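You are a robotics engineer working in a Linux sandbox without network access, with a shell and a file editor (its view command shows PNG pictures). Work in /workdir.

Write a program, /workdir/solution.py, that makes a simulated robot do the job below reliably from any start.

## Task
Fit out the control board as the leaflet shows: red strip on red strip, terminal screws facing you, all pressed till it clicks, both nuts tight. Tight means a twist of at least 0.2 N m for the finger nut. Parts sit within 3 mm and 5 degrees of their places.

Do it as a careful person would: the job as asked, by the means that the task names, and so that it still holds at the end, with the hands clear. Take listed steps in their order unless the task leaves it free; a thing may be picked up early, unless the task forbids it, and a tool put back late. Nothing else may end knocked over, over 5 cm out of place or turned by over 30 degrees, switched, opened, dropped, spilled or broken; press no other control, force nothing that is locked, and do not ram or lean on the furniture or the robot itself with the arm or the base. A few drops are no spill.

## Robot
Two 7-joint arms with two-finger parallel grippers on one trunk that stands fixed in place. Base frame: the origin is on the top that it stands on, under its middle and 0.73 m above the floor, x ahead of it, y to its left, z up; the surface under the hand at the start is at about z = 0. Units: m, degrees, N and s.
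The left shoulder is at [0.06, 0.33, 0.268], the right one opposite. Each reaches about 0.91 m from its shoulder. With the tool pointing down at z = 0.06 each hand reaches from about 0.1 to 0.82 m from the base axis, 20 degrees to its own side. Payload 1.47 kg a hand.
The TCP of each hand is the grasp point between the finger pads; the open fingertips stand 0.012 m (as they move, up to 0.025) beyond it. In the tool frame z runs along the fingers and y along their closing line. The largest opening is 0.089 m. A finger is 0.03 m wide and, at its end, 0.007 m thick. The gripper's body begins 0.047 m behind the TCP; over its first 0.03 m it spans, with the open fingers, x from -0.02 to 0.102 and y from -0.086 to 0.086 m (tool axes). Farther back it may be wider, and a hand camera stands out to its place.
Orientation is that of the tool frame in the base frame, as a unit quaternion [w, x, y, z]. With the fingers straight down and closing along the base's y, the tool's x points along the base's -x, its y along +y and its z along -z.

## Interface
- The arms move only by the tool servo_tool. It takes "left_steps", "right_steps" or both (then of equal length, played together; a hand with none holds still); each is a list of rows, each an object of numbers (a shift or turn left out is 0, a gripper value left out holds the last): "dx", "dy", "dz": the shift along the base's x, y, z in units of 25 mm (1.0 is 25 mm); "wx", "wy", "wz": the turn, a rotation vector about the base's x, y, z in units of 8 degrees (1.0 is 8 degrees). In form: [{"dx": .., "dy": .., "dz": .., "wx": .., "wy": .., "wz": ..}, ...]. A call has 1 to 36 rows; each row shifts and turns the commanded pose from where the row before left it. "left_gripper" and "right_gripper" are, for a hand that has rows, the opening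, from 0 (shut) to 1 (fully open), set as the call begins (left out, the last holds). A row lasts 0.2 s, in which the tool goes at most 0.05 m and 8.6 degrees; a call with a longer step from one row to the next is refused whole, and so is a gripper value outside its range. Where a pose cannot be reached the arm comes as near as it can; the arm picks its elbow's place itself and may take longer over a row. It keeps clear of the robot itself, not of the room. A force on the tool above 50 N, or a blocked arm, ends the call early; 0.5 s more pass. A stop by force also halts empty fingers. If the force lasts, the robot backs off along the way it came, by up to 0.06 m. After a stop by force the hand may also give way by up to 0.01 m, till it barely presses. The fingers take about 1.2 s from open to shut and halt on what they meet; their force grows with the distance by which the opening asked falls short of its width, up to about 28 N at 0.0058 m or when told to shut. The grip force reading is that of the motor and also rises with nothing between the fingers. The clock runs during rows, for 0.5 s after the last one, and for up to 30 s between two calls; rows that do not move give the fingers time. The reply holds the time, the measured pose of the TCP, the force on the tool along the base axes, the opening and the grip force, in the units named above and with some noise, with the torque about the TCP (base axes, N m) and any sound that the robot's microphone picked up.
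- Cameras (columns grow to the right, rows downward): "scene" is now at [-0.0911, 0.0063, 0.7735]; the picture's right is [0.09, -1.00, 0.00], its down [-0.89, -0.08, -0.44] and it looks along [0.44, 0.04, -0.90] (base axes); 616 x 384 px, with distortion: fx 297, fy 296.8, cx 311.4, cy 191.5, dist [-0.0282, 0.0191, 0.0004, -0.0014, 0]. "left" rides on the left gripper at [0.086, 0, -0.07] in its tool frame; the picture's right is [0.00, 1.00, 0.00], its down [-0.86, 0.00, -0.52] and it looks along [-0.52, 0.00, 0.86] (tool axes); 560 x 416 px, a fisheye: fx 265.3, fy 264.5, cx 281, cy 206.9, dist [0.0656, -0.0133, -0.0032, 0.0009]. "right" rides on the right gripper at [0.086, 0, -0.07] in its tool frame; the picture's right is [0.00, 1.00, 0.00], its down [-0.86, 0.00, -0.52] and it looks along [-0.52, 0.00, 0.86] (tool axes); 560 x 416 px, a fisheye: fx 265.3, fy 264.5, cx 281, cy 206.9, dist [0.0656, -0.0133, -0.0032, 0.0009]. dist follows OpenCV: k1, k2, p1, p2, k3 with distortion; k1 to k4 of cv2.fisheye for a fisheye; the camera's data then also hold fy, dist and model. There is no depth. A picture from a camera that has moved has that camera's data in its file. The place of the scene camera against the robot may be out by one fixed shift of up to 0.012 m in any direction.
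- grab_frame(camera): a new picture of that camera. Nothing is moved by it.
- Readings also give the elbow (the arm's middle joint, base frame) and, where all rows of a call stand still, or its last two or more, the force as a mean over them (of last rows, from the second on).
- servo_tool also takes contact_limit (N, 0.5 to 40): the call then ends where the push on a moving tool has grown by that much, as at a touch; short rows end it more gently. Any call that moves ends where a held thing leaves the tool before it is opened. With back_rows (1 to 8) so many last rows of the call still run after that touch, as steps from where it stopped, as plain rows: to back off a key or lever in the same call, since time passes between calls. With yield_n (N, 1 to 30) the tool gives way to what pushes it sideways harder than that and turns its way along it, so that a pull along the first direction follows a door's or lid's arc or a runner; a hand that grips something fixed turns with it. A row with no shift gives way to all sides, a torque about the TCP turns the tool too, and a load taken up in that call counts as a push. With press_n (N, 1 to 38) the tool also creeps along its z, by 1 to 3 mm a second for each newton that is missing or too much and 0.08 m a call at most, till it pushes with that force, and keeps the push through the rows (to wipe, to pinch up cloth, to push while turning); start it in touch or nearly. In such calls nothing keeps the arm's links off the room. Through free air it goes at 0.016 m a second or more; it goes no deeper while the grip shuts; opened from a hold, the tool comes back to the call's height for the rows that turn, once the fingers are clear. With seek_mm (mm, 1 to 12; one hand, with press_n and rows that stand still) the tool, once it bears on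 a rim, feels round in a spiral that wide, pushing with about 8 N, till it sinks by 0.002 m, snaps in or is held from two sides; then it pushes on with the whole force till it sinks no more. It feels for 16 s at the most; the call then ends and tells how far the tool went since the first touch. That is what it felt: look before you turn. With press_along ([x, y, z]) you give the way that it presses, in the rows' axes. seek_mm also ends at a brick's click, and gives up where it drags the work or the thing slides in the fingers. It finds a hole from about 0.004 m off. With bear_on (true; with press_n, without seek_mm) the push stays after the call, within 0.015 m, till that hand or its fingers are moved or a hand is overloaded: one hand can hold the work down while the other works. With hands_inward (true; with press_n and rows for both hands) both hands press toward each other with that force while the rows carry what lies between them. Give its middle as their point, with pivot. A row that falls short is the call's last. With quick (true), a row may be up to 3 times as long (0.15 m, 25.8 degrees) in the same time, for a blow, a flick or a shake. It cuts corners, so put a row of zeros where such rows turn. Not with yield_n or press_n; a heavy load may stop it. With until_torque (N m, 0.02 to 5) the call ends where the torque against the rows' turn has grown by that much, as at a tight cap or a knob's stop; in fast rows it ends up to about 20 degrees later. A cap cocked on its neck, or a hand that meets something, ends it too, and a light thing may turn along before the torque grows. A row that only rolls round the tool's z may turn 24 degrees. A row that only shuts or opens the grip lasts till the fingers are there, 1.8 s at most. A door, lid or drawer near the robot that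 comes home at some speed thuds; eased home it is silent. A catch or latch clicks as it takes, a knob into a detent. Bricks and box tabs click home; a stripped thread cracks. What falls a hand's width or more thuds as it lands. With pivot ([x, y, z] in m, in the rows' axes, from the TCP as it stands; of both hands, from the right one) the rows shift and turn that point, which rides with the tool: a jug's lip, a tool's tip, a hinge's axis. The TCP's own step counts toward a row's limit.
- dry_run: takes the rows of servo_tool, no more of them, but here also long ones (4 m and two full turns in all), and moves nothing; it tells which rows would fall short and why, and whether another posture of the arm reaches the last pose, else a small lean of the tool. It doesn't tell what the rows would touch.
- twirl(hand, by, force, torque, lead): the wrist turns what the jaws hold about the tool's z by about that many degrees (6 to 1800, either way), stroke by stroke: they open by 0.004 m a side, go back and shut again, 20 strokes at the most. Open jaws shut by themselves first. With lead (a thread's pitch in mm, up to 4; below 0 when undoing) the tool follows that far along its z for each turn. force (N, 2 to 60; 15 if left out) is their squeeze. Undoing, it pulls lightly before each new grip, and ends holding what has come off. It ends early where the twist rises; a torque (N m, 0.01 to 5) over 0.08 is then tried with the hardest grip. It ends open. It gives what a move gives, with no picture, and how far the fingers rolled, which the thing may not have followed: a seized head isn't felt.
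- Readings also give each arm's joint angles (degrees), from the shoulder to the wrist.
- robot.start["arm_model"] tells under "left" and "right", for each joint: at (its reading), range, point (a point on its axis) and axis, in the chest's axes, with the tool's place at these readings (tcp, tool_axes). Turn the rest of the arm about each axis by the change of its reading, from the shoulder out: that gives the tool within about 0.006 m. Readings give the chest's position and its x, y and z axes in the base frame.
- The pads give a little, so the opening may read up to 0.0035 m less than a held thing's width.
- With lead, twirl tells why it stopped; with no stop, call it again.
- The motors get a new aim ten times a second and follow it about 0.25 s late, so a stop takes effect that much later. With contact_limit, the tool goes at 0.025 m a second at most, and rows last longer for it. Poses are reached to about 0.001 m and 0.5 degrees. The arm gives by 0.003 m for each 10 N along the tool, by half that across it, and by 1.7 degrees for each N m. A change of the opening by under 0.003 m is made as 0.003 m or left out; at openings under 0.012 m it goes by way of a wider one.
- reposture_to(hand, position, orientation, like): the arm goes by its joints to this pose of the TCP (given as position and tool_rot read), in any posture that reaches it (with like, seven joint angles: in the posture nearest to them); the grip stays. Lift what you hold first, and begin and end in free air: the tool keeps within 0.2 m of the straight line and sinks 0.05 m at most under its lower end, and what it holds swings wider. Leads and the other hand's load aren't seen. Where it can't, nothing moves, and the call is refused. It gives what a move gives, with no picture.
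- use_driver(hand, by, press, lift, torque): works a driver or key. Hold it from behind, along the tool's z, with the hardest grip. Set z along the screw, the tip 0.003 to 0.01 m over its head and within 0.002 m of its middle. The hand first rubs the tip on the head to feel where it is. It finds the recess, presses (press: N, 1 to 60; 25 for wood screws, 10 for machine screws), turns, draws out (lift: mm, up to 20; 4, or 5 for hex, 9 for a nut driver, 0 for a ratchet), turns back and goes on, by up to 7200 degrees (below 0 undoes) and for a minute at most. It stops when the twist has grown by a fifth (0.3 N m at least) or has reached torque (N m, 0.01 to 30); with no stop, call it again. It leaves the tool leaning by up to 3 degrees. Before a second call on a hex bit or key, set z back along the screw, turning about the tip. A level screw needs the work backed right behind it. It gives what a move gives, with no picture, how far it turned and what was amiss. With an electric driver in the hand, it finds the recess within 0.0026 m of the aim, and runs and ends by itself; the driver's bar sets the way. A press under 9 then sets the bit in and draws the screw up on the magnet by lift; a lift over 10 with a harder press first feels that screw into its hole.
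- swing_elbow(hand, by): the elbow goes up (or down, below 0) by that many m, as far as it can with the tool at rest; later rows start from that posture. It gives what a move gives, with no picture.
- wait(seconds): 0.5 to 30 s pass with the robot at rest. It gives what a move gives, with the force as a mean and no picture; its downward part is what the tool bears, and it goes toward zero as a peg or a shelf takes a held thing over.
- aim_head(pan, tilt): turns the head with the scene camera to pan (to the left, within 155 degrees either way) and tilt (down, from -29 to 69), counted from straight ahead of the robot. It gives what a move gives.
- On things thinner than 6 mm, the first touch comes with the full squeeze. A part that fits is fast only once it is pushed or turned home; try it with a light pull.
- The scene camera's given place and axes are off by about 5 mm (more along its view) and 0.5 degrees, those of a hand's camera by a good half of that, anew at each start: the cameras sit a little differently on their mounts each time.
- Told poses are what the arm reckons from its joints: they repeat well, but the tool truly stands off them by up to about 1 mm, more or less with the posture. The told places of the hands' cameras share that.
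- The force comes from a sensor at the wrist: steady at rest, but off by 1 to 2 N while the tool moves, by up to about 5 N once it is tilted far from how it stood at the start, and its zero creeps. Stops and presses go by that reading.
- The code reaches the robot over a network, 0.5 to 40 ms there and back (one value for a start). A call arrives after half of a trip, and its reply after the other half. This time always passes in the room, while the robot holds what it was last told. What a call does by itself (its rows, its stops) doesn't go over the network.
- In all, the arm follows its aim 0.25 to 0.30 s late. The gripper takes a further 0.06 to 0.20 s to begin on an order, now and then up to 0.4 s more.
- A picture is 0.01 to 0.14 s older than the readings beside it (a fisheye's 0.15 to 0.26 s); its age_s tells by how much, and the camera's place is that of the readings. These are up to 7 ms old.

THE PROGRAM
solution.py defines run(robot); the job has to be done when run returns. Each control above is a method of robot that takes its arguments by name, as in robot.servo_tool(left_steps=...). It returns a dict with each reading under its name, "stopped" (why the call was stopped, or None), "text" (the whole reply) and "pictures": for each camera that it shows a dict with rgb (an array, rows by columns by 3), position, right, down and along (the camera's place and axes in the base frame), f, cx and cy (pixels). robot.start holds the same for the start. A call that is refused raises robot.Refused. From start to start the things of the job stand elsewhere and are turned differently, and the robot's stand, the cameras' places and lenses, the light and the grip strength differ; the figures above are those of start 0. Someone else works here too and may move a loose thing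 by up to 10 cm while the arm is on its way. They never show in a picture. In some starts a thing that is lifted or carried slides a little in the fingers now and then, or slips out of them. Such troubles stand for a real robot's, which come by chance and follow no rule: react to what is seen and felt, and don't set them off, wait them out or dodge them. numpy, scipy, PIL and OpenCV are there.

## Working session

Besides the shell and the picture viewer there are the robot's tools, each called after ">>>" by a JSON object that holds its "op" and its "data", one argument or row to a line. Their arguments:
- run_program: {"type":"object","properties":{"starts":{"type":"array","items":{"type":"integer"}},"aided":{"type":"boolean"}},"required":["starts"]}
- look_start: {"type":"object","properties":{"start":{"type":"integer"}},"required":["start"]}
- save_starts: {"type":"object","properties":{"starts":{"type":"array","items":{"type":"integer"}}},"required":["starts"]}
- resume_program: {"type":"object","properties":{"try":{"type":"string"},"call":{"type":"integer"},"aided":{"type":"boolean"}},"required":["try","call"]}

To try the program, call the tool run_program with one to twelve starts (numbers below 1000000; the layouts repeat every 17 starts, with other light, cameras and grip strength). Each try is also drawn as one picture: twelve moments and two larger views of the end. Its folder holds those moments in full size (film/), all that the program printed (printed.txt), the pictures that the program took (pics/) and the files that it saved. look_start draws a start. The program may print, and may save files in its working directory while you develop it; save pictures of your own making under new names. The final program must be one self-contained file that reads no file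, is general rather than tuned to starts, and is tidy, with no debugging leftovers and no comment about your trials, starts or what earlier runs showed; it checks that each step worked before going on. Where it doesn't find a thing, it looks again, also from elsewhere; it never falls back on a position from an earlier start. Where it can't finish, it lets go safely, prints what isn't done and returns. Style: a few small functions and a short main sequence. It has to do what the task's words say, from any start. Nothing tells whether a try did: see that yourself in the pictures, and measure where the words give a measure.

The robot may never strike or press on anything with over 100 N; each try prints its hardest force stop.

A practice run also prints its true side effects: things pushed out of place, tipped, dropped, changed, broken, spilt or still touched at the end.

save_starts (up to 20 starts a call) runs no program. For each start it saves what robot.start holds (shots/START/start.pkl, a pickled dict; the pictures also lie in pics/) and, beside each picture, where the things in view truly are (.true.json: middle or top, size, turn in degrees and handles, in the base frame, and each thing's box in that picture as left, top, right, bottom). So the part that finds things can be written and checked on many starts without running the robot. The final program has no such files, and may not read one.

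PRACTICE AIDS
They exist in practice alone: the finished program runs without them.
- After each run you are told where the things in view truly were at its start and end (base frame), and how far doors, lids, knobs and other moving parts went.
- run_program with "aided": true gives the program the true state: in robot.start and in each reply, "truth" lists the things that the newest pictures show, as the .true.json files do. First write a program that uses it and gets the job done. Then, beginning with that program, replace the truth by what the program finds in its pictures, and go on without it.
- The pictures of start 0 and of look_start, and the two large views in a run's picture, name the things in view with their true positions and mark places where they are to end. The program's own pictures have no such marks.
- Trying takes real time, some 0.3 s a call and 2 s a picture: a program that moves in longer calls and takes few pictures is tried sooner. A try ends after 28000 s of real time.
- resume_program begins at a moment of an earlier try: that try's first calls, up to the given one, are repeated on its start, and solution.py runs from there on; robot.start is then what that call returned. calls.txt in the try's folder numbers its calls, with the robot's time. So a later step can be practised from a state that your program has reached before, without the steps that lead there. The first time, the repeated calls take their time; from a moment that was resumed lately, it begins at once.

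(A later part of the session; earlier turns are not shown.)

```bash
cd /workdir/dev; cat src/i_fit.py src/j_main.py src/d_arm.py
```

```text
# ---------------------------------------------------------------- fitting the parts

PECKS = sorted(itertools.product(np.arange(-2, 3) * 0.7 * MM, np.arange(-2, 3) * MM), key=norm)[:13]
NUT_TORQUE, LEAST_TORQUE = 0.3, 0.225  # N m: the twist that is asked for, and the least that will do
THREAD_PITCH, NUT_TRAVEL = 1.0, 2070    # mm; degrees from the start of the thread down to the bridge


def track_board(bench, arm, point):
    """Corrects the board's pose from a picture of the place round a point. Tells how far the point was out."""
    view, before = arm.look(), bench.board
    wide, close = Patch(view, point, 0.1, Z, 0.0012), Patch(view, point, 0.07)
    for patch in (wide, close):
        patch.usable &= ~grow(patch.render([arm.held.item] if arm.load else [])[0] > 0, 3)
    whole = Shape([solid.moved(placed) for shape, placed in bench.fitted for solid in shape.solids])
    _, match, placed = best(search(wide, whole, [before], slide=0.02))
    if match > 0.4:
        pivot = pose(before[:3, :3], point)
        bench.board = refine([close], [(whole, placed)], pivot, (3, 3, 0, 0, 0, 2)) @ placed
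    else:
        for hand in (arm, arm.other):
            hand.park()
        bench.board = spot_board(bench)
    bench.redraw()
    return norm(carry(bench.board @ inv(before), point) - point) if match > 0.4 else math.inf


def line_up(bench, arm, socket):
    """Brings the held part over its socket. Gives the socket, turned as the part will sit in it."""
    kind, grip = arm.load
    for _ in range(4):
        options = seatings(arm, kind, grip, arm.opening, bench.board @ socket)
        if not options:
            raise Trouble(f'the {arm.side} hand cannot bring the {kind.name} to its place')
        turned = socket @ options[0][1]
        arm.travel(shift(z=HOVER) @ bench.board @ turned @ inv(grip), settle=3)
        arm.check_load()
        if track_board(bench, arm, carry(bench.board, socket[:3, 3])) < 5 * MM:
            return turned
    raise Trouble('the board is not where it was seen')


def level(arm, seat):
    """How many millimetres the held part stands over its seat."""
    return (arm.held.pose - seat)[2, 3] / MM


def enter(arm, seat, rim, lead):
    """Dabs the part onto the rim of its socket at one point after another, till it sinks in by more than its lead."""
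    goal = seat @ inv(arm.load[1])
    short = arm.feel_to(shift(z=(rim + 4) * MM) @ goal, step=0.005)
    arm.check_load()
    if short > 2 * MM:
        raise Trouble(f'something is in the way of the {arm.load[0].name}')
    arm.link.clicked = False
    for peck in PECKS[:7] + PECKS:
        arm.glide(shift(*peck, (rim + 2) * MM) @ goal, settle=1, step=0.012)
        under = shift(*peck, (rim - 4) * MM) @ goal
        if arm.move(under, 0.0015, 3) and not arm.link.clicked:
            break
        arm.aim = under
        arm.check_load()
        if arm.link.clicked or level(arm, seat) < rim - lead:
            return
        rim = max(rim, level(arm, seat))
        arm.glide(shift(*peck, (rim + 2) * MM) @ goal, settle=0, step=0.003)
    raise Trouble(f'the {arm.load[0].name} does not go into its place')


def press_home(arm, seat):
    """Presses ever harder, easing off once in between, till the part clicks and stays home as the fingers open."""
    for force in (10, 20, 28, 1, 22, 34):
        arm.check_load()
        arm.press(force)
        if arm.link.clicked:
            arm.press(4)
            arm.set_opening(arm.opening + RELEASE)
            if arm.link.clicked:
                return
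            arm.set_opening(0)
        elif norm((arm.held.pose - seat)[:2, 3]) > 3.5 * MM:
            break
    arm.press(1)
    raise Trouble(f'the {arm.load[0].name} does not click home')


def slide_home(arm, seat):
    """Lowers the part along the studs till it rests."""
    arm.feel_to(shift(z=(2 - level(arm, seat)) * MM) @ arm.aim)
    arm.press(5)
    arm.press(1, 3)
    if abs(level(arm, seat)) > 3:
        raise Trouble(f'the {arm.load[0].name} does not come to rest at its place')


def is_tight(stopped):
    """Whether the reason for which the twirling has ended tells of enough twist."""
    slipped = re.search(r'about (\d*\.\d+) N m', stopped)
    return 'torque asked' in stopped or bool(slipped) and float(slipped[1]) > LEAST_TORQUE


def screw_home(arm, seat):
    """Starts the nut on its thread and turns it, in a deep grip, till it is down and tight; takes it off if it jams."""
    arm.press(4)
    arm.servo([{'wz': -2}] * 6 + [{}], press_n=4)
    arm.press(1, 4)
    if level(arm, seat) < 3.3:
        raise Trouble('the nut slips over the thread')
    deep, width = NUT.grips[0]
    start, rolled, stops = arm.tool[:3, 3] - (arm.load[1] - deep)[2, 3] * Z, 0, []
    arm.load = NUT, deep
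    while rolled < 2 * NUT_TRAVEL and len(stops) < 3:
        arm.set_opening(width + 0.008)
        arm.move(pose(arm.aim[:3, :3], start - min(rolled, NUT_TRAVEL) / 360 * THREAD_PITCH * MM * Z), 0.004, 2)
        reply = arm.twirl(by=720, force=15 + 10 * len(stops), torque=NUT_TORQUE, lead=THREAD_PITCH)
        rolled += abs(reply['fingers rolled'])
        arm.check_load()
        if reply['stopped']:
            if rolled > 0.75 * NUT_TRAVEL and is_tight(reply['stopped']):
                print(f'{NUT.name}: after {rolled:.0f} degrees, {reply["stopped"]}')
                return
            stops.append(reply['stopped'])
    for _ in range(3):
        arm.twirl(by=-1080, force=25, lead=-THREAD_PITCH)
        if arm.reading('grip_force') > 8:
            break
    else:
        arm.load = None
    raise Trouble(f'the nut does not go down and come tight: {stops}')


@dataclass
class Step:
    kind: Kind
    place: tuple  # of the part's foot in the board's frame (mm)
    rim: float    # how far over that place the part meets the rim of its socket (mm)
    lead: float   # how much lower it must get, under a light push, to be in (mm)
    finish: object

    @property
    def socket(self):
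        return shift(*np.array(self.place) * MM)


LEAFLET = (
    [Step(kind, (*place, 12.3), 6.5, 2.6, press_home)
     for kind, place in zip([BLUE_DRIVER] * 4 + [GOLD_DRIVER] * 2, DRIVER_SOCKETS)]
    + [Step(RADIO, (*RADIO_SOCKET, 12.3), 6.3, 0.6, press_home)]
    + [Step(kind, (*place, 12.4), 5.9, 0.6, press_home) for kind, place in zip(FUSES, FUSE_SOCKETS)]
    + [Step(TERMINAL, (*place, 10.5), 7.2, 1.6, press_home) for place in TERMINAL_SOCKETS]
    + [Step(PILLAR, (*place, RAIL_TOP), STUD_TOP - RAIL_TOP, 2, slide_home) for place in STUDS]
    + [Step(BRIDGE, (STUDS[0][0], 0, 40.4), STUD_TOP - 40.4, 3, slide_home)]
    + [Step(NUT, (*place, 44.2), STUD_TOP - 44.2, 0.8, screw_home) for place in STUDS])


def fit_part(bench, step):
    arm = fetch(bench, step.kind, bench.board @ step.socket)
    socket = line_up(bench, arm, step.socket)
    seat, released = bench.board @ socket, arm.opening + RELEASE
    with bench.attempting(arm.aim), arm.retreating(arm.aim, released):
        enter(arm, seat, step.rim, step.lead)
        step.finish(arm, seat)
    bench.fitted.append((step.kind.shape, socket))
    bench.redraw()
    with contextlib.suppress(Trouble):
        let_go(arm, released)


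# ---------------------------------------------------------------- the job

ATTEMPTS = 14


def empty_hands(bench, seat):
    """Puts down what the hands hold after a step has gone wrong; a lost part calls for new pictures of the table."""
    bench.link.call('wait', seconds=1)
    for arm in bench.arms:
        arm.aim = arm.tool
        if arm.room(arm.joints, arm.opening) < 0.005:
            arm.break_free()
        if arm.load and arm.opening < 2 * MM:
            arm.load, bench.views = None, []
        if arm.load:
            set_down(bench, arm, seat)


def persist(bench, task, step=None):
    """Does a task, from the beginning again whenever something goes wrong."""
    name = step.kind.name if step else 'survey of the table'
    for attempt in range(ATTEMPTS):
        try:
            if attempt:
                empty_hands(bench, step and bench.board @ step.socket)
            if attempt % 4 == 3:
                bench.views = []
                withdraw(bench)
            return task()
        except Exception as trouble:
            print(f'{name}: {trouble}')
    raise Trouble(f'{ATTEMPTS} attempts at the {name} have failed')


def withdraw(bench):
    """Parks both hands clear of the work."""
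    for arm in bench.arms * 2:
        try:
            arm.park()
        except Trouble:
            arm.break_free()


def run(robot):
    bench, steps = Bench(robot), list(LEAFLET)
    try:
        persist(bench, lambda: prepare(bench))
        while steps:
            persist(bench, lambda: fit_part(bench, steps[0]), steps[0])
            print(f'{steps.pop(0).kind.name}: fitted')
    except Trouble as trouble:
        print(f'Stopped: {trouble}. Not fitted: {", ".join(step.kind.name for step in steps)}.')
        with contextlib.suppress(Trouble):
            empty_hands(bench, None)
    withdraw(bench)


# ---------------------------------------------------------------- what stands on the table

class Trouble(Exception):
    """A step didn't work out; the message says how."""


class Terrain:
    """Height maps of the known and of the strange things, and a map of where loose things lie, in cells of 1 mm."""
    CORNER, CELLS = np.array([-0.15, -0.85]), (1000, 1700)
    LOOSE_HEIGHT, TALLEST, SLOPE = 0.028, 0.29, 3.2

    def __init__(self):
        self.strange = np.zeros(self.CELLS, np.float32)
        self.loose = np.zeros(self.CELLS, bool)
        self.robot = self.layer([(ROBOT_BASE, pose())])
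        self.set_known([])

    def cells(self, points):
        return tuple(np.clip(np.rint((points[..., axis] - self.CORNER[axis]) / MM).astype(int), 0, size - 1)
                     for axis, size in enumerate(self.CELLS))

    def beyond(self, x):
        return np.indices(self.CELLS, np.int16)[0] > (x - self.CORNER[0]) / MM

    def layer(self, items):
        """The height map of (shape, pose) pairs."""
        heights = np.zeros(self.CELLS, np.float32)
        solids = (carry(placed, solid.corners) for shape, placed in items for solid in shape.solids)
        for corners in sorted(solids, key=lambda corners: corners[:, 2].max()):
            outline = cv2.convexHull(np.int32(self.cells(corners)[::-1]).T.copy())
            cv2.fillConvexPoly(heights, outline, float(corners[:, 2].max()))
        return heights

    def set_known(self, items):
        self.ground = self.layer(items)
        self.known = np.maximum(self.robot, self.ground)
        self.update()

    def set_strange(self, covered, wall=1.0):
        """Takes what covers these cells to rise as steeply as a standing leaflet; a wall stands beyond some x."""
        rows = np.arange(self.CELLS[0], dtype=np.float32)[:, None]
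        behind = cv2.dilate(rows - np.maximum.accumulate(rows * ~covered), np.ones((1, 25), np.uint8)) * MM
        self.strange = np.minimum(behind * self.SLOPE + 0.015, self.TALLEST) * covered + self.beyond(wall)
        self.update()

    def update(self):
        self.heights = np.maximum(self.known, self.strange)
        discs = {margin: cv2.getStructuringElement(cv2.MORPH_ELLIPSE, (2 * margin + 1,) * 2) for margin in (2, 9)}
        self.grown = {margin: cv2.dilate(self.heights, disc) for margin, disc in discs.items()}

    def clearance(self, points, margin=9):
        """The least height of the points over what stands within a margin (2 or 9 mm) of them."""
        return (points[..., 2] - self.grown[margin][self.cells(points)]).min(-1)

    def room(self):
        """For each cell, how far the bare table reaches round it."""
        return cv2.distanceTransform(np.uint8(~self.loose & (self.heights == 0)), cv2.DIST_L2, 3) * MM

    def may_bear(self, point):
        """Whether a loose part could lie at a point."""
        return self.robot[self.cells(point)] < 0.1 and self.strange[self.cells(point)] < 0.04

    def crowding(self, points):
        """How many of the points may be inside loose things."""
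        return np.count_nonzero(self.loose[self.cells(points)] & (points[:, 2] < self.LOOSE_HEIGHT))


# ---------------------------------------------------------------- the arms

LINKS = [(0, 0, 0), (0, 0, 0.293), (0.0525, 0, 0), (-0.0775, 0, 0.3425), (0, 0, 0), (-0.076, 0, 0), (0, 0, 0.247)]
EASY_LOW, EASY_HIGH = np.array([-130, -75, -1, 50, -110, 15, -168]), np.array([130, 85, 1, 176, 110, 135, 168])


def between(one, other, step=4):
    """Postures on the way from one to another, at most so many degrees apart."""
    return np.linspace(one, other, 2 + int(np.abs(other - one).max() / step))


class Link:
    """The robot's controls, with the latest readings."""

    def __init__(self, robot):
        self.robot, self.readings = robot, robot.start
        self.clicked = False  # set when the microphone picks up a click, unset by the pop of a part that comes loose

    def call(self, control, **arguments):
        try:
            self.readings = getattr(self.robot, control)(**arguments)
        except self.robot.Refused as refusal:
            raise Trouble(f'{control} was refused: {refusal}') from refusal
        heard = ' '.join(re.findall('^heard.*', self.readings['text'], re.MULTILINE))
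        self.clicked = (self.clicked or 'snap' in heard or 'click' in heard) and 'pop' not in heard
        return self.readings

    def picture(self, camera):
        picture = self.robot.grab_frame(camera=camera)['pictures'][camera]
        axes = Rotation.from_matrix(np.c_[picture['right'], picture['down'], picture['along']]).as_matrix()
        return picture, pose(axes, picture['position'])


class Arm:
    def __init__(self, link, side, terrain):
        self.link, self.side, self.terrain = link, side, terrain
        self.sign = 1 if side == 'right' else -1
        self.shoulder = np.array([0.06, -0.33 * self.sign, 0.268])
        self.home = pointing_down((0.27, -0.58 * self.sign, 0.33), -50 * self.sign)
        self.parked = self.posture(self.home)
        self.eye = CAMERA_MOUNT  # the camera's pose in the tool frame
        self.aim = self.tool  # the pose last commanded
        self.other, self.busy = None, False
        self.load = None  # the kind of part in the fingers and its pose in the tool frame
        self.lying = None  # a pose in which that part can be put down

    def reading(self, name):
        return np.array(self.link.readings[f'{self.side}_{name}'], float)

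    @property
    def tool(self):
        return pose(Rotation.from_quat(np.roll(self.reading('tool_rot'), -1)).as_matrix(), self.reading('position'))

    @property
    def joints(self):
        return self.reading('joint angles')

    @property
    def opening(self):
        return float(self.reading('opening'))

    @property
    def fingers(self):
        return finger_shape(round(self.opening, 4)), self.tool

    @property
    def held(self):
        kind, grip = self.load
        return Part(kind, self.tool @ grip)
< truncated lines 363-379 >
...shift(*link)
            places.append(frame[:3, 3])
        return frame @ HALF_TURN, places

    def posture(self, tool):
        """The elbow-up joint angles for a tool pose, or None where they would be awkward."""
        along = tool[:3, 2]
        wrist = tool[:3, 3] - 0.247 * along - self.shoulder
        upper, lower = math.hypot(0.293, 0.0525), math.hypot(0.3425, 0.0775)
        forearm = unit(wrist)
        for _ in range(30):
            aside = unit(forearm - along * (forearm @ along))
            target = wrist - 0.076 * aside
            span = min(max(norm(target), 0.1), upper + lower - 0.005)
            swing = math.atan2(target[1], target[0])
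            lift = (math.acos(target[2] / norm(target)) - math.atan2(0.0525, 0.293)
                    - math.acos((upper ** 2 + span ** 2 - lower ** 2) / (2 * upper * span)))
            bend = (math.pi + math.atan2(0.0525, 0.293) + math.atan2(0.0775, 0.3425)
                    - math.acos((upper ** 2 + lower ** 2 - span ** 2) / (2 * upper * lower)))
            before, slope = forearm, lift + bend
            forearm = np.array([math.sin(slope) * math.cos(swing), math.sin(slope) * math.sin(swing), math.cos(slope)])
            if norm(forearm - before) < 1e-3:
                break
        hinge, wrist_hinge = np.array([-math.sin(swing), math.cos(swing), 0]), np.cross(forearm, along)
        roll = math.atan2(np.cross(hinge, wrist_hinge) @ forearm, hinge @ wrist_hinge)
        spin = math.atan2(np.cross(aside, tool[:3, 0]) @ along, aside @ tool[:3, 0])
        joints = np.degrees([swing * self.sign, lift, 0, bend, roll * self.sign,
                             math.acos(np.clip(forearm @ along, -1, 1)), spin * self.sign])
        reached = norm(forearm - before) < 1e-3 and span == norm(target)
        return joints if reached and (joints >= EASY_LOW).all() and (joints <= EASY_HIGH).all() else None

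    def follow(self, joints, tool):
        """The joint angles to which a short straight move to a tool pose leads from any posture, or None."""
        for _ in range(12):
            here = self.chain(joints)[0]
            if is_near(here, tool, 1):
                return joints if ((joints > EASY_LOW - 3) & (joints < EASY_HIGH + 3))[1::2].all() else None
            slopes = [offset(here, self.chain(joints + step)[0]) for step in np.eye(7)]
            move = offset(here, tool) @ np.linalg.pinv(slopes)
            joints = joints + move / max(np.abs(move).max() / 15, 1)
        return None

    def strain(self, tool):
        """How awkward it is to hold the palm and the links at a pose; infinite where that can't be done."""
        joints = self.posture(tool)
        if (joints is None or self.terrain.clearance(self.bulk(joints)) < 0.004
                or self.gap_to(joints, self.other.parked) < 0.005 or self.room(joints) < -0.012):
            return math.inf
        return self.awkwardness(joints)

    def awkwardness(self, joints):
        """Grows toward the joints' limits, across the robot's front and near the arms' bases."""
        return ((((2 * joints - EASY_LOW - EASY_HIGH) / (EASY_HIGH - EASY_LOW)) ** 4).sum() * 1.3
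                + max(joints[0] - 55, 0) / 15 + 600 * max(0.012 - self.room(joints), 0))

    def effort(self, joints):
        """How awkward a posture is, and how far from the present one."""
        return self.awkwardness(joints) + min(np.abs(joints - self.joints).max() / 60, 1)

    def room(self, joints, opening=0.02):
        """How much more than the room that it needs the hand has beside the arms' bases and shoulders."""
        points = carry(self.chain(joints)[0], np.vstack([PALM_POINTS, finger_points(round(opening, 3))[::7]]))
        spare = []
        for arm, swing, needs in ((self, joints[0], (0.075, 0.08)), (self.other, self.other.parked[0], (0.082, 0.095))):
            hinge, top = turn(Z, swing * arm.sign)[:3, 1] * 0.05, arm.shoulder
            spare += [distance_to(points, top * (1, 1, 0) + 0.012 * X, top) - needs[0],
                      distance_to(points, top - hinge, top + hinge) - needs[1]]
        return min(spare)

    def balls(self, joints):
        """Balls (x, y, z, radius) that enclose the links and the hand."""
        tool, places = self.chain(joints)
        line = [self.shoulder * [1, 1, 0.3], self.shoulder, places[2], places[3], places[5], carry(tool, -0.12 * Z)]
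        links = np.vstack([np.linspace(a, b, 4, endpoint=False) for a, b in zip(line, line[1:])])
        hand = carry(tool, [(0, -0.035, -0.09), (0, 0.035, -0.09), (0.075, 0, -0.08), (0, -0.03, -0.035),
                            (0, 0.03, -0.035), (0, 0, 0.012)])
        return np.vstack([np.c_[links, np.repeat([0.06, 0.075, 0.065, 0.055, 0.05], 4)],
                          np.c_[hand, [0.05, 0.05, 0.04, 0.03, 0.03, 0.03]]])

    def bulk(self, joints):
        """Points on the palm, the wrist and the forearm."""
        balls = self.balls(joints)[10:20]
        balls = balls[norm((balls[:, :3] - self.shoulder)[:, :2], axis=1) > 0.14]
        shell = unit(np.array([step for step in itertools.product((-1, 0, 1), (-1, 0, 1), (-1, 0)) if any(step)]))
        return np.vstack([carry(self.chain(joints)[0], PALM_POINTS),
                          (balls[:, None, :3] + balls[:, None, 3:] * shell).reshape(-1, 3)])

    def gap_to(self, joints, other_joints):
        mine, theirs = self.balls(joints), self.other.balls(other_joints)
        return (norm(mine[:, None, :3] - theirs[:, :3], axis=-1) - mine[:, 3:] - theirs[:, 3]).min()

    def can_pass(self, joints, margin=9):
        """Whether the arm, with its load and at any opening, clears the table's things by a margin (2 or 9 mm)."""
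        tool = self.chain(joints)[0]
        points = carry(tool, FINGER_SWEEP)
        if self.load:
            kind, grip = self.load
            points = np.vstack([points, carry(tool @ grip, kind.points[::7])])
        bulk = self.bulk(joints)
        return (min(points[:, 2].min(), bulk[:, 2].min()) > Terrain.LOOSE_HEIGHT + (margin - 4) * MM
                and self.terrain.clearance(points, margin) > (margin - 1) * MM
                and self.terrain.clearance(bulk, margin) > (margin - 5) * MM)

    # --- motion

    def servo(self, rows, opening=None, **options):
        if opening is not None:
            options[f'{self.side}_gripper'] = float(np.clip(opening / FULL_OPENING, 0, 1))
        return self.link.call('servo_tool', **{f'{self.side}_steps': rows}, **options)

    def move(self, goal, step, settle=0, **options):
        """Plays a straight line from the commanded pose, which the tool follows only to within a millimetre."""
        move = goal[:3, 3] - self.aim[:3, 3]
        spin = self.aim[:3, :3] @ offset(self.aim, goal)[3:]
        count = min(math.ceil(max(norm(move) / step, norm(spin) / 7, 1)), 32)
        row = dict(zip(('dx', 'dy', 'dz', 'wx', 'wy', 'wz'), np.r_[move / 0.025, spin / 8] / count))
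        stopped = self.servo([row] * count + [{}] * settle, **options)['stopped']
        self.aim = goal if not stopped and is_near(self.tool, goal, 1.8) else self.tool
        return stopped

    def glide(self, goal, settle=2, step=0.03, **options):
        """A straight move through free air."""
        stopped = self.move(goal, step, settle, **options)
        if not stopped and not is_near(self.tool, goal, 1.8):
            stopped = self.move(goal, step, settle)
        if stopped or not is_near(self.tool, goal, 5):
            raise Trouble(f'the {self.side} hand fell short: {stopped or "out of reach"}')

    def feel_to(self, goal, limit=4.0, step=0.004):
        """A slow straight move that ends at a touch; tells how far (m) it stayed short."""
        self.move(goal, step, 1, contact_limit=limit)
        return norm(self.tool[:3, 3] - goal[:3, 3])

    def press(self, force, rows=6):
        """Pushes along the fingers and gives way to the sides."""
        self.servo([{}] * rows, press_n=force, yield_n=1)
        self.aim = self.tool

    def twirl(self, **options):
        reply = self.link.call('twirl', hand=self.side, **options)
        self.aim = self.tool
        return reply

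    def set_opening(self, opening):
        self.servo([{}], opening)

    def spread(self, opening):
        """Sets the opening in free air, higher up if the fingers could meet something where they are."""
        lack = 0.006 - self.terrain.clearance(carry(self.tool, FINGER_SWEEP))
        if lack > 0:
            self.glide(shift(z=min(lack, 0.06)) @ self.aim, settle=0)
        self.set_opening(opening)

    def route(self, start, joints, goal, margin, ceiling):
        """The lowest clear way: straight up, across by the joints, straight down. Gives the two corners."""
        def gaps(posture):
            return np.array([self.gap_to(posture, self.other.joints), 3 * self.room(posture, self.opening)])

        end = self.posture(goal)
        if end is None or gaps(end)[0] < 0:
            return None
        least_gaps = np.minimum(np.minimum(gaps(joints), gaps(end)) - 3 * MM, margin)
        levels = min(start[2, 3], goal[2, 3]) + np.array([0, 0.015, 0.03, 0.05, 0.08, 0.12, 0.18, 0.25, 0.32])
        for level in np.unique(np.minimum(levels, ceiling)):
            up, over = (shift(z=max(level - corner[2, 3], 0)) @ corner for corner in (start, goal))
            first, last = joints if level <= start[2, 3] else self.follow(joints, up), self.posture(over)
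            if first is not None and last is not None and all(map(self.can_pass, between(first, last))) and all(
                    (gaps(passing) > least_gaps).all()
                    for leg in ((joints, first), (first, last), (last, end)) for passing in between(*leg)):
                return up, over
        return None

    def stops(self, goal, ceiling):
        """Poses at which a journey may be broken: beside its straight way, or else high in front of the shoulder."""
        if ceiling == math.inf:
            return [pointing_down(self.shoulder + (0.27, aside * self.sign, 0.06), 0) for aside in (0, 0.15, -0.15)]
        passing = [self.chain(self.joints + share * (self.posture(goal) - self.joints))[0] for share in (0.5, 0.2, 0.8)]
        stops = [shift(x, y, ceiling - tool[2, 3]) @ tool
                 for x, y in ((0, 0), (-0.06, 0), (0, 0.08), (0, -0.08), (0.06, 0), (-0.12, 0)) for tool in passing]
        return [stop for stop in stops if self.posture(stop) is not None and self.can_pass(self.posture(stop))]

    def routes(self, goal):
        """Ways to a pose, the direct one if there is one, else over a stop. A load is kept as low as it can be."""
        if self.posture(goal) is None:
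            return None
        low = [(0.03, max(self.tool[2, 3], goal[2, 3]) + rise) for rise in (0.035, 0.085) if self.load]
        for limits in (*low, (0.04, math.inf), (0, math.inf)):
            direct = self.route(self.tool, self.joints, goal, *limits)
            if direct:
                return [(*direct, goal)]
            for stop in self.stops(goal, limits[1]):
                there = self.route(self.tool, self.joints, stop, *limits)
                onward = there and self.route(stop, self.posture(stop), goal, *limits)
                if onward:
                    return [(*there, stop), (*onward, goal)]
        return None

    def travel(self, goal, settle=2):
        """Goes to a pose in free air, round whatever is in the way; the other hand makes room if it may."""
        ways = self.routes(goal)
        if not self.other.busy and (not ways or self.gap_to(self.posture(goal), self.other.joints) < 0.06):
            with self.keeping_still(), contextlib.suppress(Trouble):
                self.other.park()
            ways = self.routes(goal)
        if not ways:
            raise Trouble(f'the {self.side} hand finds no clear way')
        for up, over, end in ways:
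            if up[2, 3] > self.tool[2, 3] + MM:
                self.glide(up, settle=0)
            if np.abs(self.posture(over) - self.joints).max() > 12:
                self.swing_to(over, self.posture(over))
            elif over[2, 3] > end[2, 3] + MM:
                self.glide(over, settle=0)
            if end is not goal and over[2, 3] > end[2, 3] + MM:
                self.glide(end, settle=0)
        if settle or not is_near(self.tool, goal, 2):
            self.glide(goal, settle)

    def swing_to(self, goal, joints):
        """Goes by the joints, in legs that keep near a straight line; in short straight lines where that is refused."""
        path = between(self.joints, joints, 8)
        if not all(self.can_pass(posture, 2) for posture in path):
            raise Trouble(f'the {self.side} arm stands so that it cannot swing clear')
        poses = np.array([self.chain(posture)[0] for posture in path])
        places, middle = poses[:, :3, 3], len(path) // 2
        if (norm(places - np.linspace(*places[[0, -1]], len(path)), axis=1).max() > 0.18
                or places[:, 2].min() < places[[0, -1], 2].min() - 0.04):
            self.swing_to(poses[middle], path[middle])
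            return self.swing_to(goal, joints)
        orientation = np.roll(Rotation.from_matrix(goal[:3, :3]).as_quat(), 1)
        try:
            stopped = self.link.call('reposture_to', hand=self.side, position=goal[:3, 3].tolist(),
                                     orientation=orientation.tolist(), like=joints.tolist())['stopped']
        except Trouble:
            for stop in (*poses[1:-1], goal):
                if self.move(stop, 0.03) or not is_near(self.tool, stop, 5):
                    self.break_free()
                    raise
        else:
            self.aim = self.tool if stopped else goal
            if stopped:
                raise Trouble(f'the {self.side} hand was stopped: {stopped}')

    def break_free(self):
        """Feels its way a little toward the free air over the middle of the table, and off the arms' bases."""
        place = self.aim[:3, 3]
        away = min(((place - arm.shoulder) * (1, 1, 0) for arm in (self, self.other)), key=norm)
        way = unit((0.3, 0, 0.3) - place) + (norm(away) < 0.2) * (unit(away) + 0.5 * Z)
        self.feel_to(shift(*0.07 * unit(way)) @ self.aim, step=0.005)

    def park(self):
        if not is_near(self.tool, self.home, 10):
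            self.travel(self.home, settle=0)

    @contextlib.contextmanager
    def keeping_still(self):
        """Keeps the other hand from sending this one out of its way."""
        before, self.busy = self.busy, True
        try:
            yield
        finally:
            self.busy = before

    @contextlib.contextmanager
    def retreating(self, refuge, opening):
        """Takes the hand back to the place of a pose in free air should a step at close quarters go wrong."""
        try:
            yield
        except Trouble:
            if not self.load:
                self.set_opening(max(opening, self.opening + 0.004))
            self.move(pose(self.aim[:3, :3], refuge[:3, 3]), 0.004, 2)
            raise
```

View /workdir/runs/028_start112/film.png

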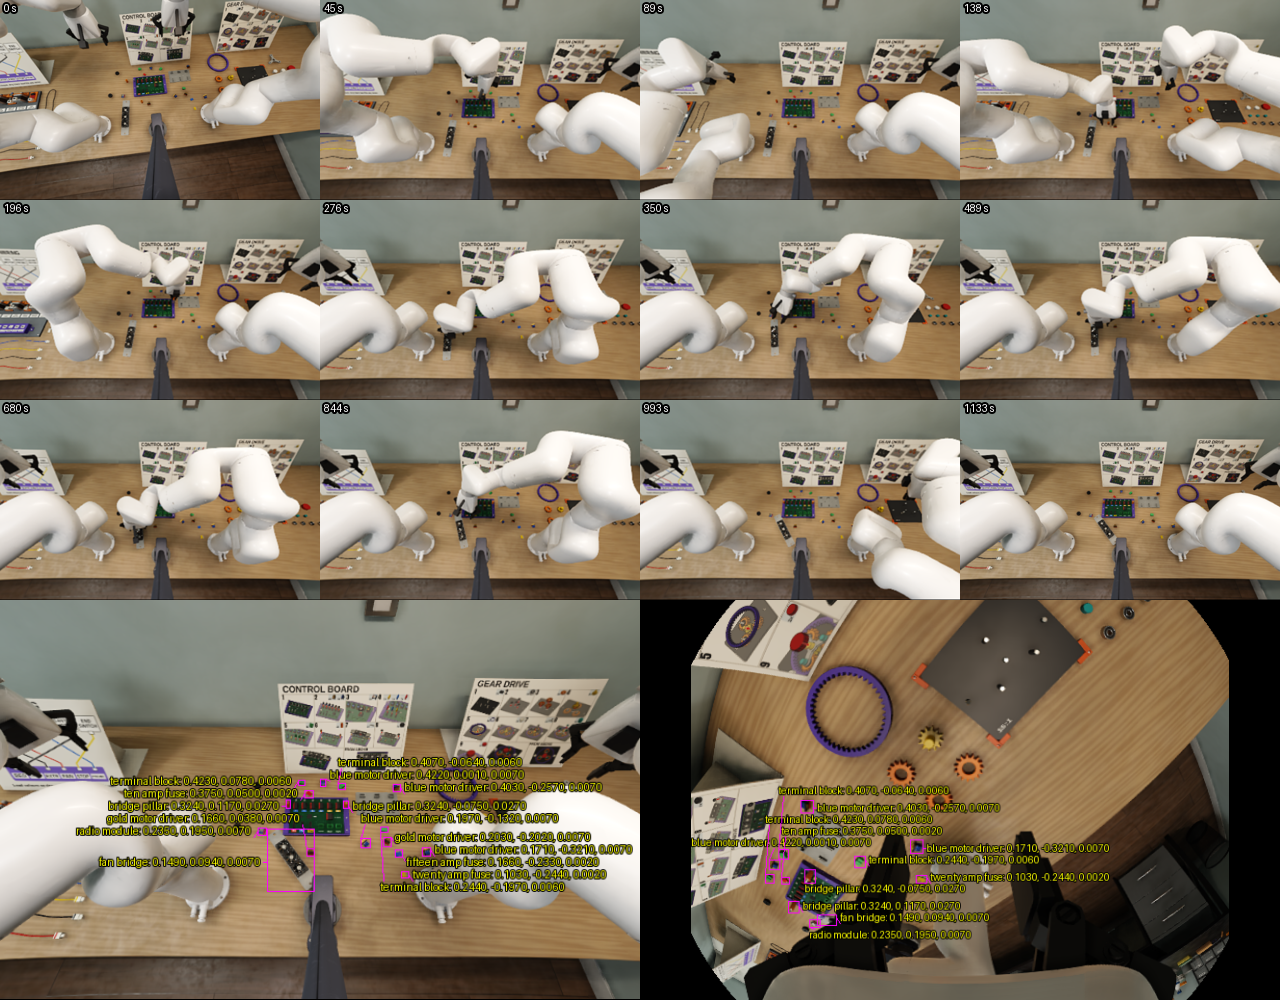

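```bash
cd /workdir/dev; export OMP_NUM_THREADS=1 OPENBLAS_NUM_THREADS=1; cat calls.py; python calls.py 028 112 290 362 | cut -c1-230
```

```text
from lib import *
log=readlog(int(sys.argv[1]),sys.argv[2]); a,b=int(sys.argv[3]),int(sys.argv[4])
for e in log:
    if e['name']!='note' and a<=e['n']<=b:
        r=e['reply']; A=e['args']; sd=A.get('hand') or A.get('camera') or ('left' if 'left_steps' in A else 'right')
        st=[s for s in e['stack'] if s not in('call','servo','<module>','run','_run_code','_run_module_code','run_path','picture','_run_module_as_main')]
        if 'refused' in r: print(e['n'],e['name'],r); continue
        if sd=='scene' or 'time_s' not in r: continue
        print(e['n'],f"{r['time_s']:.1f}",sd[0],'<'.join(st[:3]),len(A.get(sd+'_steps',[])),(np.array(r[sd+'_position'])*1000).round(1),np.round(r.get(sd+'_mean force',r[sd+'_ft_force']),1),round(r[sd+'_opening']*1000,1),(r.get('stopped') or '')[:40],r.get('sound',''))
        if len(sys.argv)>5: print(r['text'])
290 544.3 r set_opening<spread<aim 1 [ 270.2 -580.2  329.5] [0.1 0.1 0.4] 74.9  
291 547.4 l swing_to<travel<park 0 [269.7 580.1 330.2] [-0.1 -0.7  0.6] 88.8  
292 549.4 r swing_to<travel<aim 0 [ 329.5 -329.6  328.2] [0.  0.2 0.3] 74.9  
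293 552.2 r swing_to<travel<aim 0 [142.3 133.7  70.1] [-0.3  0.1  0.2] 74.9  
294 553.3 r move<glide<travel 3 [142.5 133.8  70. ] [0.1 0.1 0.2] 74.9  
295 553.3 r look<aim<fetch 0 [142.5 133.8  70. ] [0.1 0.1 0.2] 74.9  
296 557.8 r move<glide<take 3 [142.4 134.2  58.2] [0.2 0.4 0.3] 52.1  
297 560.0 r move<feel_to<take 8 [142.8 134.3  30.2] [ 0.1 -0.1  0.3] 52.1  
298 561.8 r set_opening<squeeze<take 1 [142.7 134.4  30.4] [0.  0.1 0.7] 39.9  
299 563.2 r move<take<take 3 [142.5 134.   35.1] [ 0.1  0.1 -1.5] 39.9 stopped in row 3 (right hand): the force 
300 564.3 r set_opening<retreating<__exit__ 1 [142.6 134.1  35.2] [ 0.1  0.1 -0.3] 52.1  
301 567.1 r move<retreating<__exit__ 11 [142.3 133.7  70.3] [0.  0.2 0.3] 52.1  
302 568.6 r empty_hands<persist<g 0 [142.3 133.8  70.3] [0.1 0.2 0.2] 52.1  
303 580.4 r swing_to<travel<close_view 0 [ 329.4 -331.   327.9] [-0.1  0.   0.5] 52.1  
304 583.7 r swing_to<travel<close_view 0 [183.8 160.  115.5] [-0.1 -0.2  0.2] 52.1  
305 585.4 r move<glide<close_view 3 [184.1 159.9 116.4] [0.2 0.  0.3] 88.8  
306 585.4 r look<close_view<study 0 [184.1 159.9 116.4] [0.2 0.  0.3] 88.8  
307 588.9 r set_opening<spread<aim 1 [184.1 159.9 116.3] [0.2 0.1 0.3] 74.9  
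308 592.4 r swing_to<travel<aim 0 [ 329.9 -330.6  327.8] [0.2 0.1 0.4] 74.9  
309 594.8 r swing_to<travel<aim 0 [141.4 134.4  69.3] [0.  0.2 0.4] 74.9  
310 596.0 r move<glide<travel 3 [141.7 134.1  69.4] [0.1 0.2 0.3] 74.9  
311 596.0 r look<aim<fetch 0 [141.7 134.1  69.4] [0.1 0.2 0.3] 74.9  
312 599.7 r move<glide<take 3 [141.7 133.8  57.5] [0.  0.3 0.2] 52.1  
313 601.9 r move<feel_to<take 8 [141.5 134.1  29.1] [0.1 0.1 0.6] 52.1  
314 603.7 r set_opening<squeeze<take 1 [141.5 134.1  29.3] [0.1 0.1 0.8] 39.9  
315 605.3 r move<take<take 4 [141.2 133.7  34.4] [ 0.2 -0.7 -2.2] 39.9 stopped in row 4 (right hand): the force 
316 606.4 r set_opening<retreating<__exit__ 1 [141.2 133.8  34.5] [ 0.2 -0.1 -0.3] 52.1  
317 609.2 r move<retreating<__exit__ 11 [141.3 133.9  69.8] [0.1 0.2 0.4] 52.1  
318 610.7 r empty_hands<persist<g 0 [141.3 133.9  69.7] [0.2 0.3 0.4] 52.1  
319 613.1 r swing_to<travel<park 0 [ 330.1 -330.3  328.4] [0.1 0.6 0.2] 52.1  
320 614.8 r swing_to<travel<park 0 [ 269.8 -580.2  329.9] [0.2 0.2 0.4] 52.1  
321 617.6 l swing_to<travel<survey 0 [299.9  99.9 249.6] [ 0.4 -0.2  0.8] 88.8  
322 618.7 l move<glide<travel 3 [300.3 100.4 249.6] [ 0.4 -0.   1. ] 88.8  
323 618.7 l look<survey<find 0 [300.3 100.4 249.6] [ 0.4 -0.   1. ] 88.8  
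324 621.0 l swing_to<travel<survey 0 [330.1 400.1 249.4] [ 0.2 -0.3  1. ] 88.8  
325 622.1 l move<glide<travel 3 [330.1 400.1 250.4] [ 0.3 -0.3  0.8] 88.8  
326 622.1 l look<survey<find 0 [330.1 400.1 250.4] [ 0.3 -0.3  0.8] 88.8  
327 624.2 l swing_to<travel<survey 0 [219.8  89.5 249.6] [ 0.3 -0.7  0.9] 88.8  
328 625.3 l move<glide<travel 3 [220.2  89.9 249.5] [ 0.5 -0.7  0.8] 88.8  
329 625.3 l look<survey<find 0 [220.2  89.9 249.5] [ 0.5 -0.7  0.8] 88.8  
330 629.3 l swing_to<travel<survey 0 [240.3 520.1 250. ] [ 0.1 -0.3  1. ] 88.8  
331 630.4 l move<glide<travel 3 [240.4 520.  249.9] [ 0.1 -0.5  0.6] 88.8  
332 630.4 l look<survey<find 0 [240.4 520.  249.9] [ 0.1 -0.5  0.6] 88.8  
333 632.6 l swing_to<travel<survey 0 [330.1 219.4 249.9] [ 0.4 -0.3  0.7] 88.8  
334 633.8 l move<glide<travel 3 [330.2 219.9 249.9] [ 0.2 -0.3  0.8] 88.8  
335 633.8 l look<survey<find 0 [330.2 219.9 249.9] [ 0.2 -0.3  0.8] 88.8  
336 636.7 l swing_to<travel<park 0 [270.2 580.1 330.2] [ 0.3 -0.5  0.9] 88.8  
337 639.5 r swing_to<travel<survey 0 [299.5 -99.7 250.1] [-0.1  0.3  0.3] 52.1  
338 640.6 r move<glide<travel 3 [ 300.  -100.1  250.2] [0.  0.3 0.4] 52.1  
339 640.6 r look<survey<find 0 [ 300.  -100.1  250.2] [0.  0.3 0.4] 52.1  
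340 642.9 r swing_to<travel<survey 0 [ 329.8 -399.8  249.6] [0.  0.4 0.2] 52.1  
341 644.0 r move<glide<travel 3 [ 329.9 -399.6  249.5] [0.1 0.4 0.3] 52.1  
342 644.0 r look<survey<find 0 [ 329.9 -399.6  249.5] [0.1 0.4 0.3] 52.1  
343 646.0 r swing_to<travel<survey 0 [220.  -89.8 249.9] [ 0.8 -0.1  0.1] 52.1  
344 647.2 r move<glide<travel 3 [220.3 -90.1 249.8] [0.2 0.3 0.3] 52.1  
345 647.2 r look<survey<find 0 [220.3 -90.1 249.8] [0.2 0.3 0.3] 52.1  
346 651.0 r swing_to<travel<survey 0 [ 239.5 -520.4  249.5] [0.1 0.4 0.5] 52.1  
347 652.1 r move<glide<travel 3 [ 239.7 -520.2  249.5] [0.3 0.3 0.4] 52.1  
348 652.1 r look<survey<find 0 [ 239.7 -520.2  249.5] [0.3 0.3 0.4] 52.1  
349 654.3 r swing_to<travel<survey 0 [ 329.7 -219.2  249.7] [0.1 0.3 0.3] 52.1  
350 655.5 r move<glide<travel 3 [ 329.8 -219.6  249.7] [0.1 0.3 0.4] 52.1  
351 655.5 r look<survey<find 0 [ 329.8 -219.6  249.7] [0.1 0.3 0.4] 52.1  
352 666.4 l swing_to<travel<close_view 0 [153.  129.6 139.9] [-0.1 -0.7  0.7] 88.8  
353 667.6 l move<glide<close_view 3 [153.5 129.8 140. ] [ 0.1 -0.6  0.6] 88.8  
354 667.6 l look<close_view<study 0 [153.5 129.8 140. ] [ 0.1 -0.6  0.6] 88.8  
355 671.2 r set_opening<spread<aim 1 [ 329.8 -219.7  249.7] [0.2 0.4 0.4] 75.2  
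356 674.3 l swing_to<travel<park 0 [270.4 580.5 330. ] [ 0.  -0.8  0.8] 88.8  
357 679.4 r swing_to<travel<aim 0 [141.8 134.   69.8] [0.2 0.7 0.6] 75.2  
358 680.5 r move<glide<travel 3 [141.5 133.8  69.7] [0.2 0.5 0.4] 75.2  
359 680.5 r look<aim<fetch 0 [141.5 133.8  69.7] [0.2 0.5 0.4] 75.2  
360 684.9 r move<glide<take 3 [141.6 133.5  57.7] [0.1 0.5 0.1] 52.1  
361 687.0 r move<feel_to<take 8 [141.2 133.8  29.7] [0.2 0.5 0.3] 52.1  
362 688.4 r set_opening<squeeze<take 1 [141.1 133.9  29.9] [0.1 0.7 0.6] 39.9  
```

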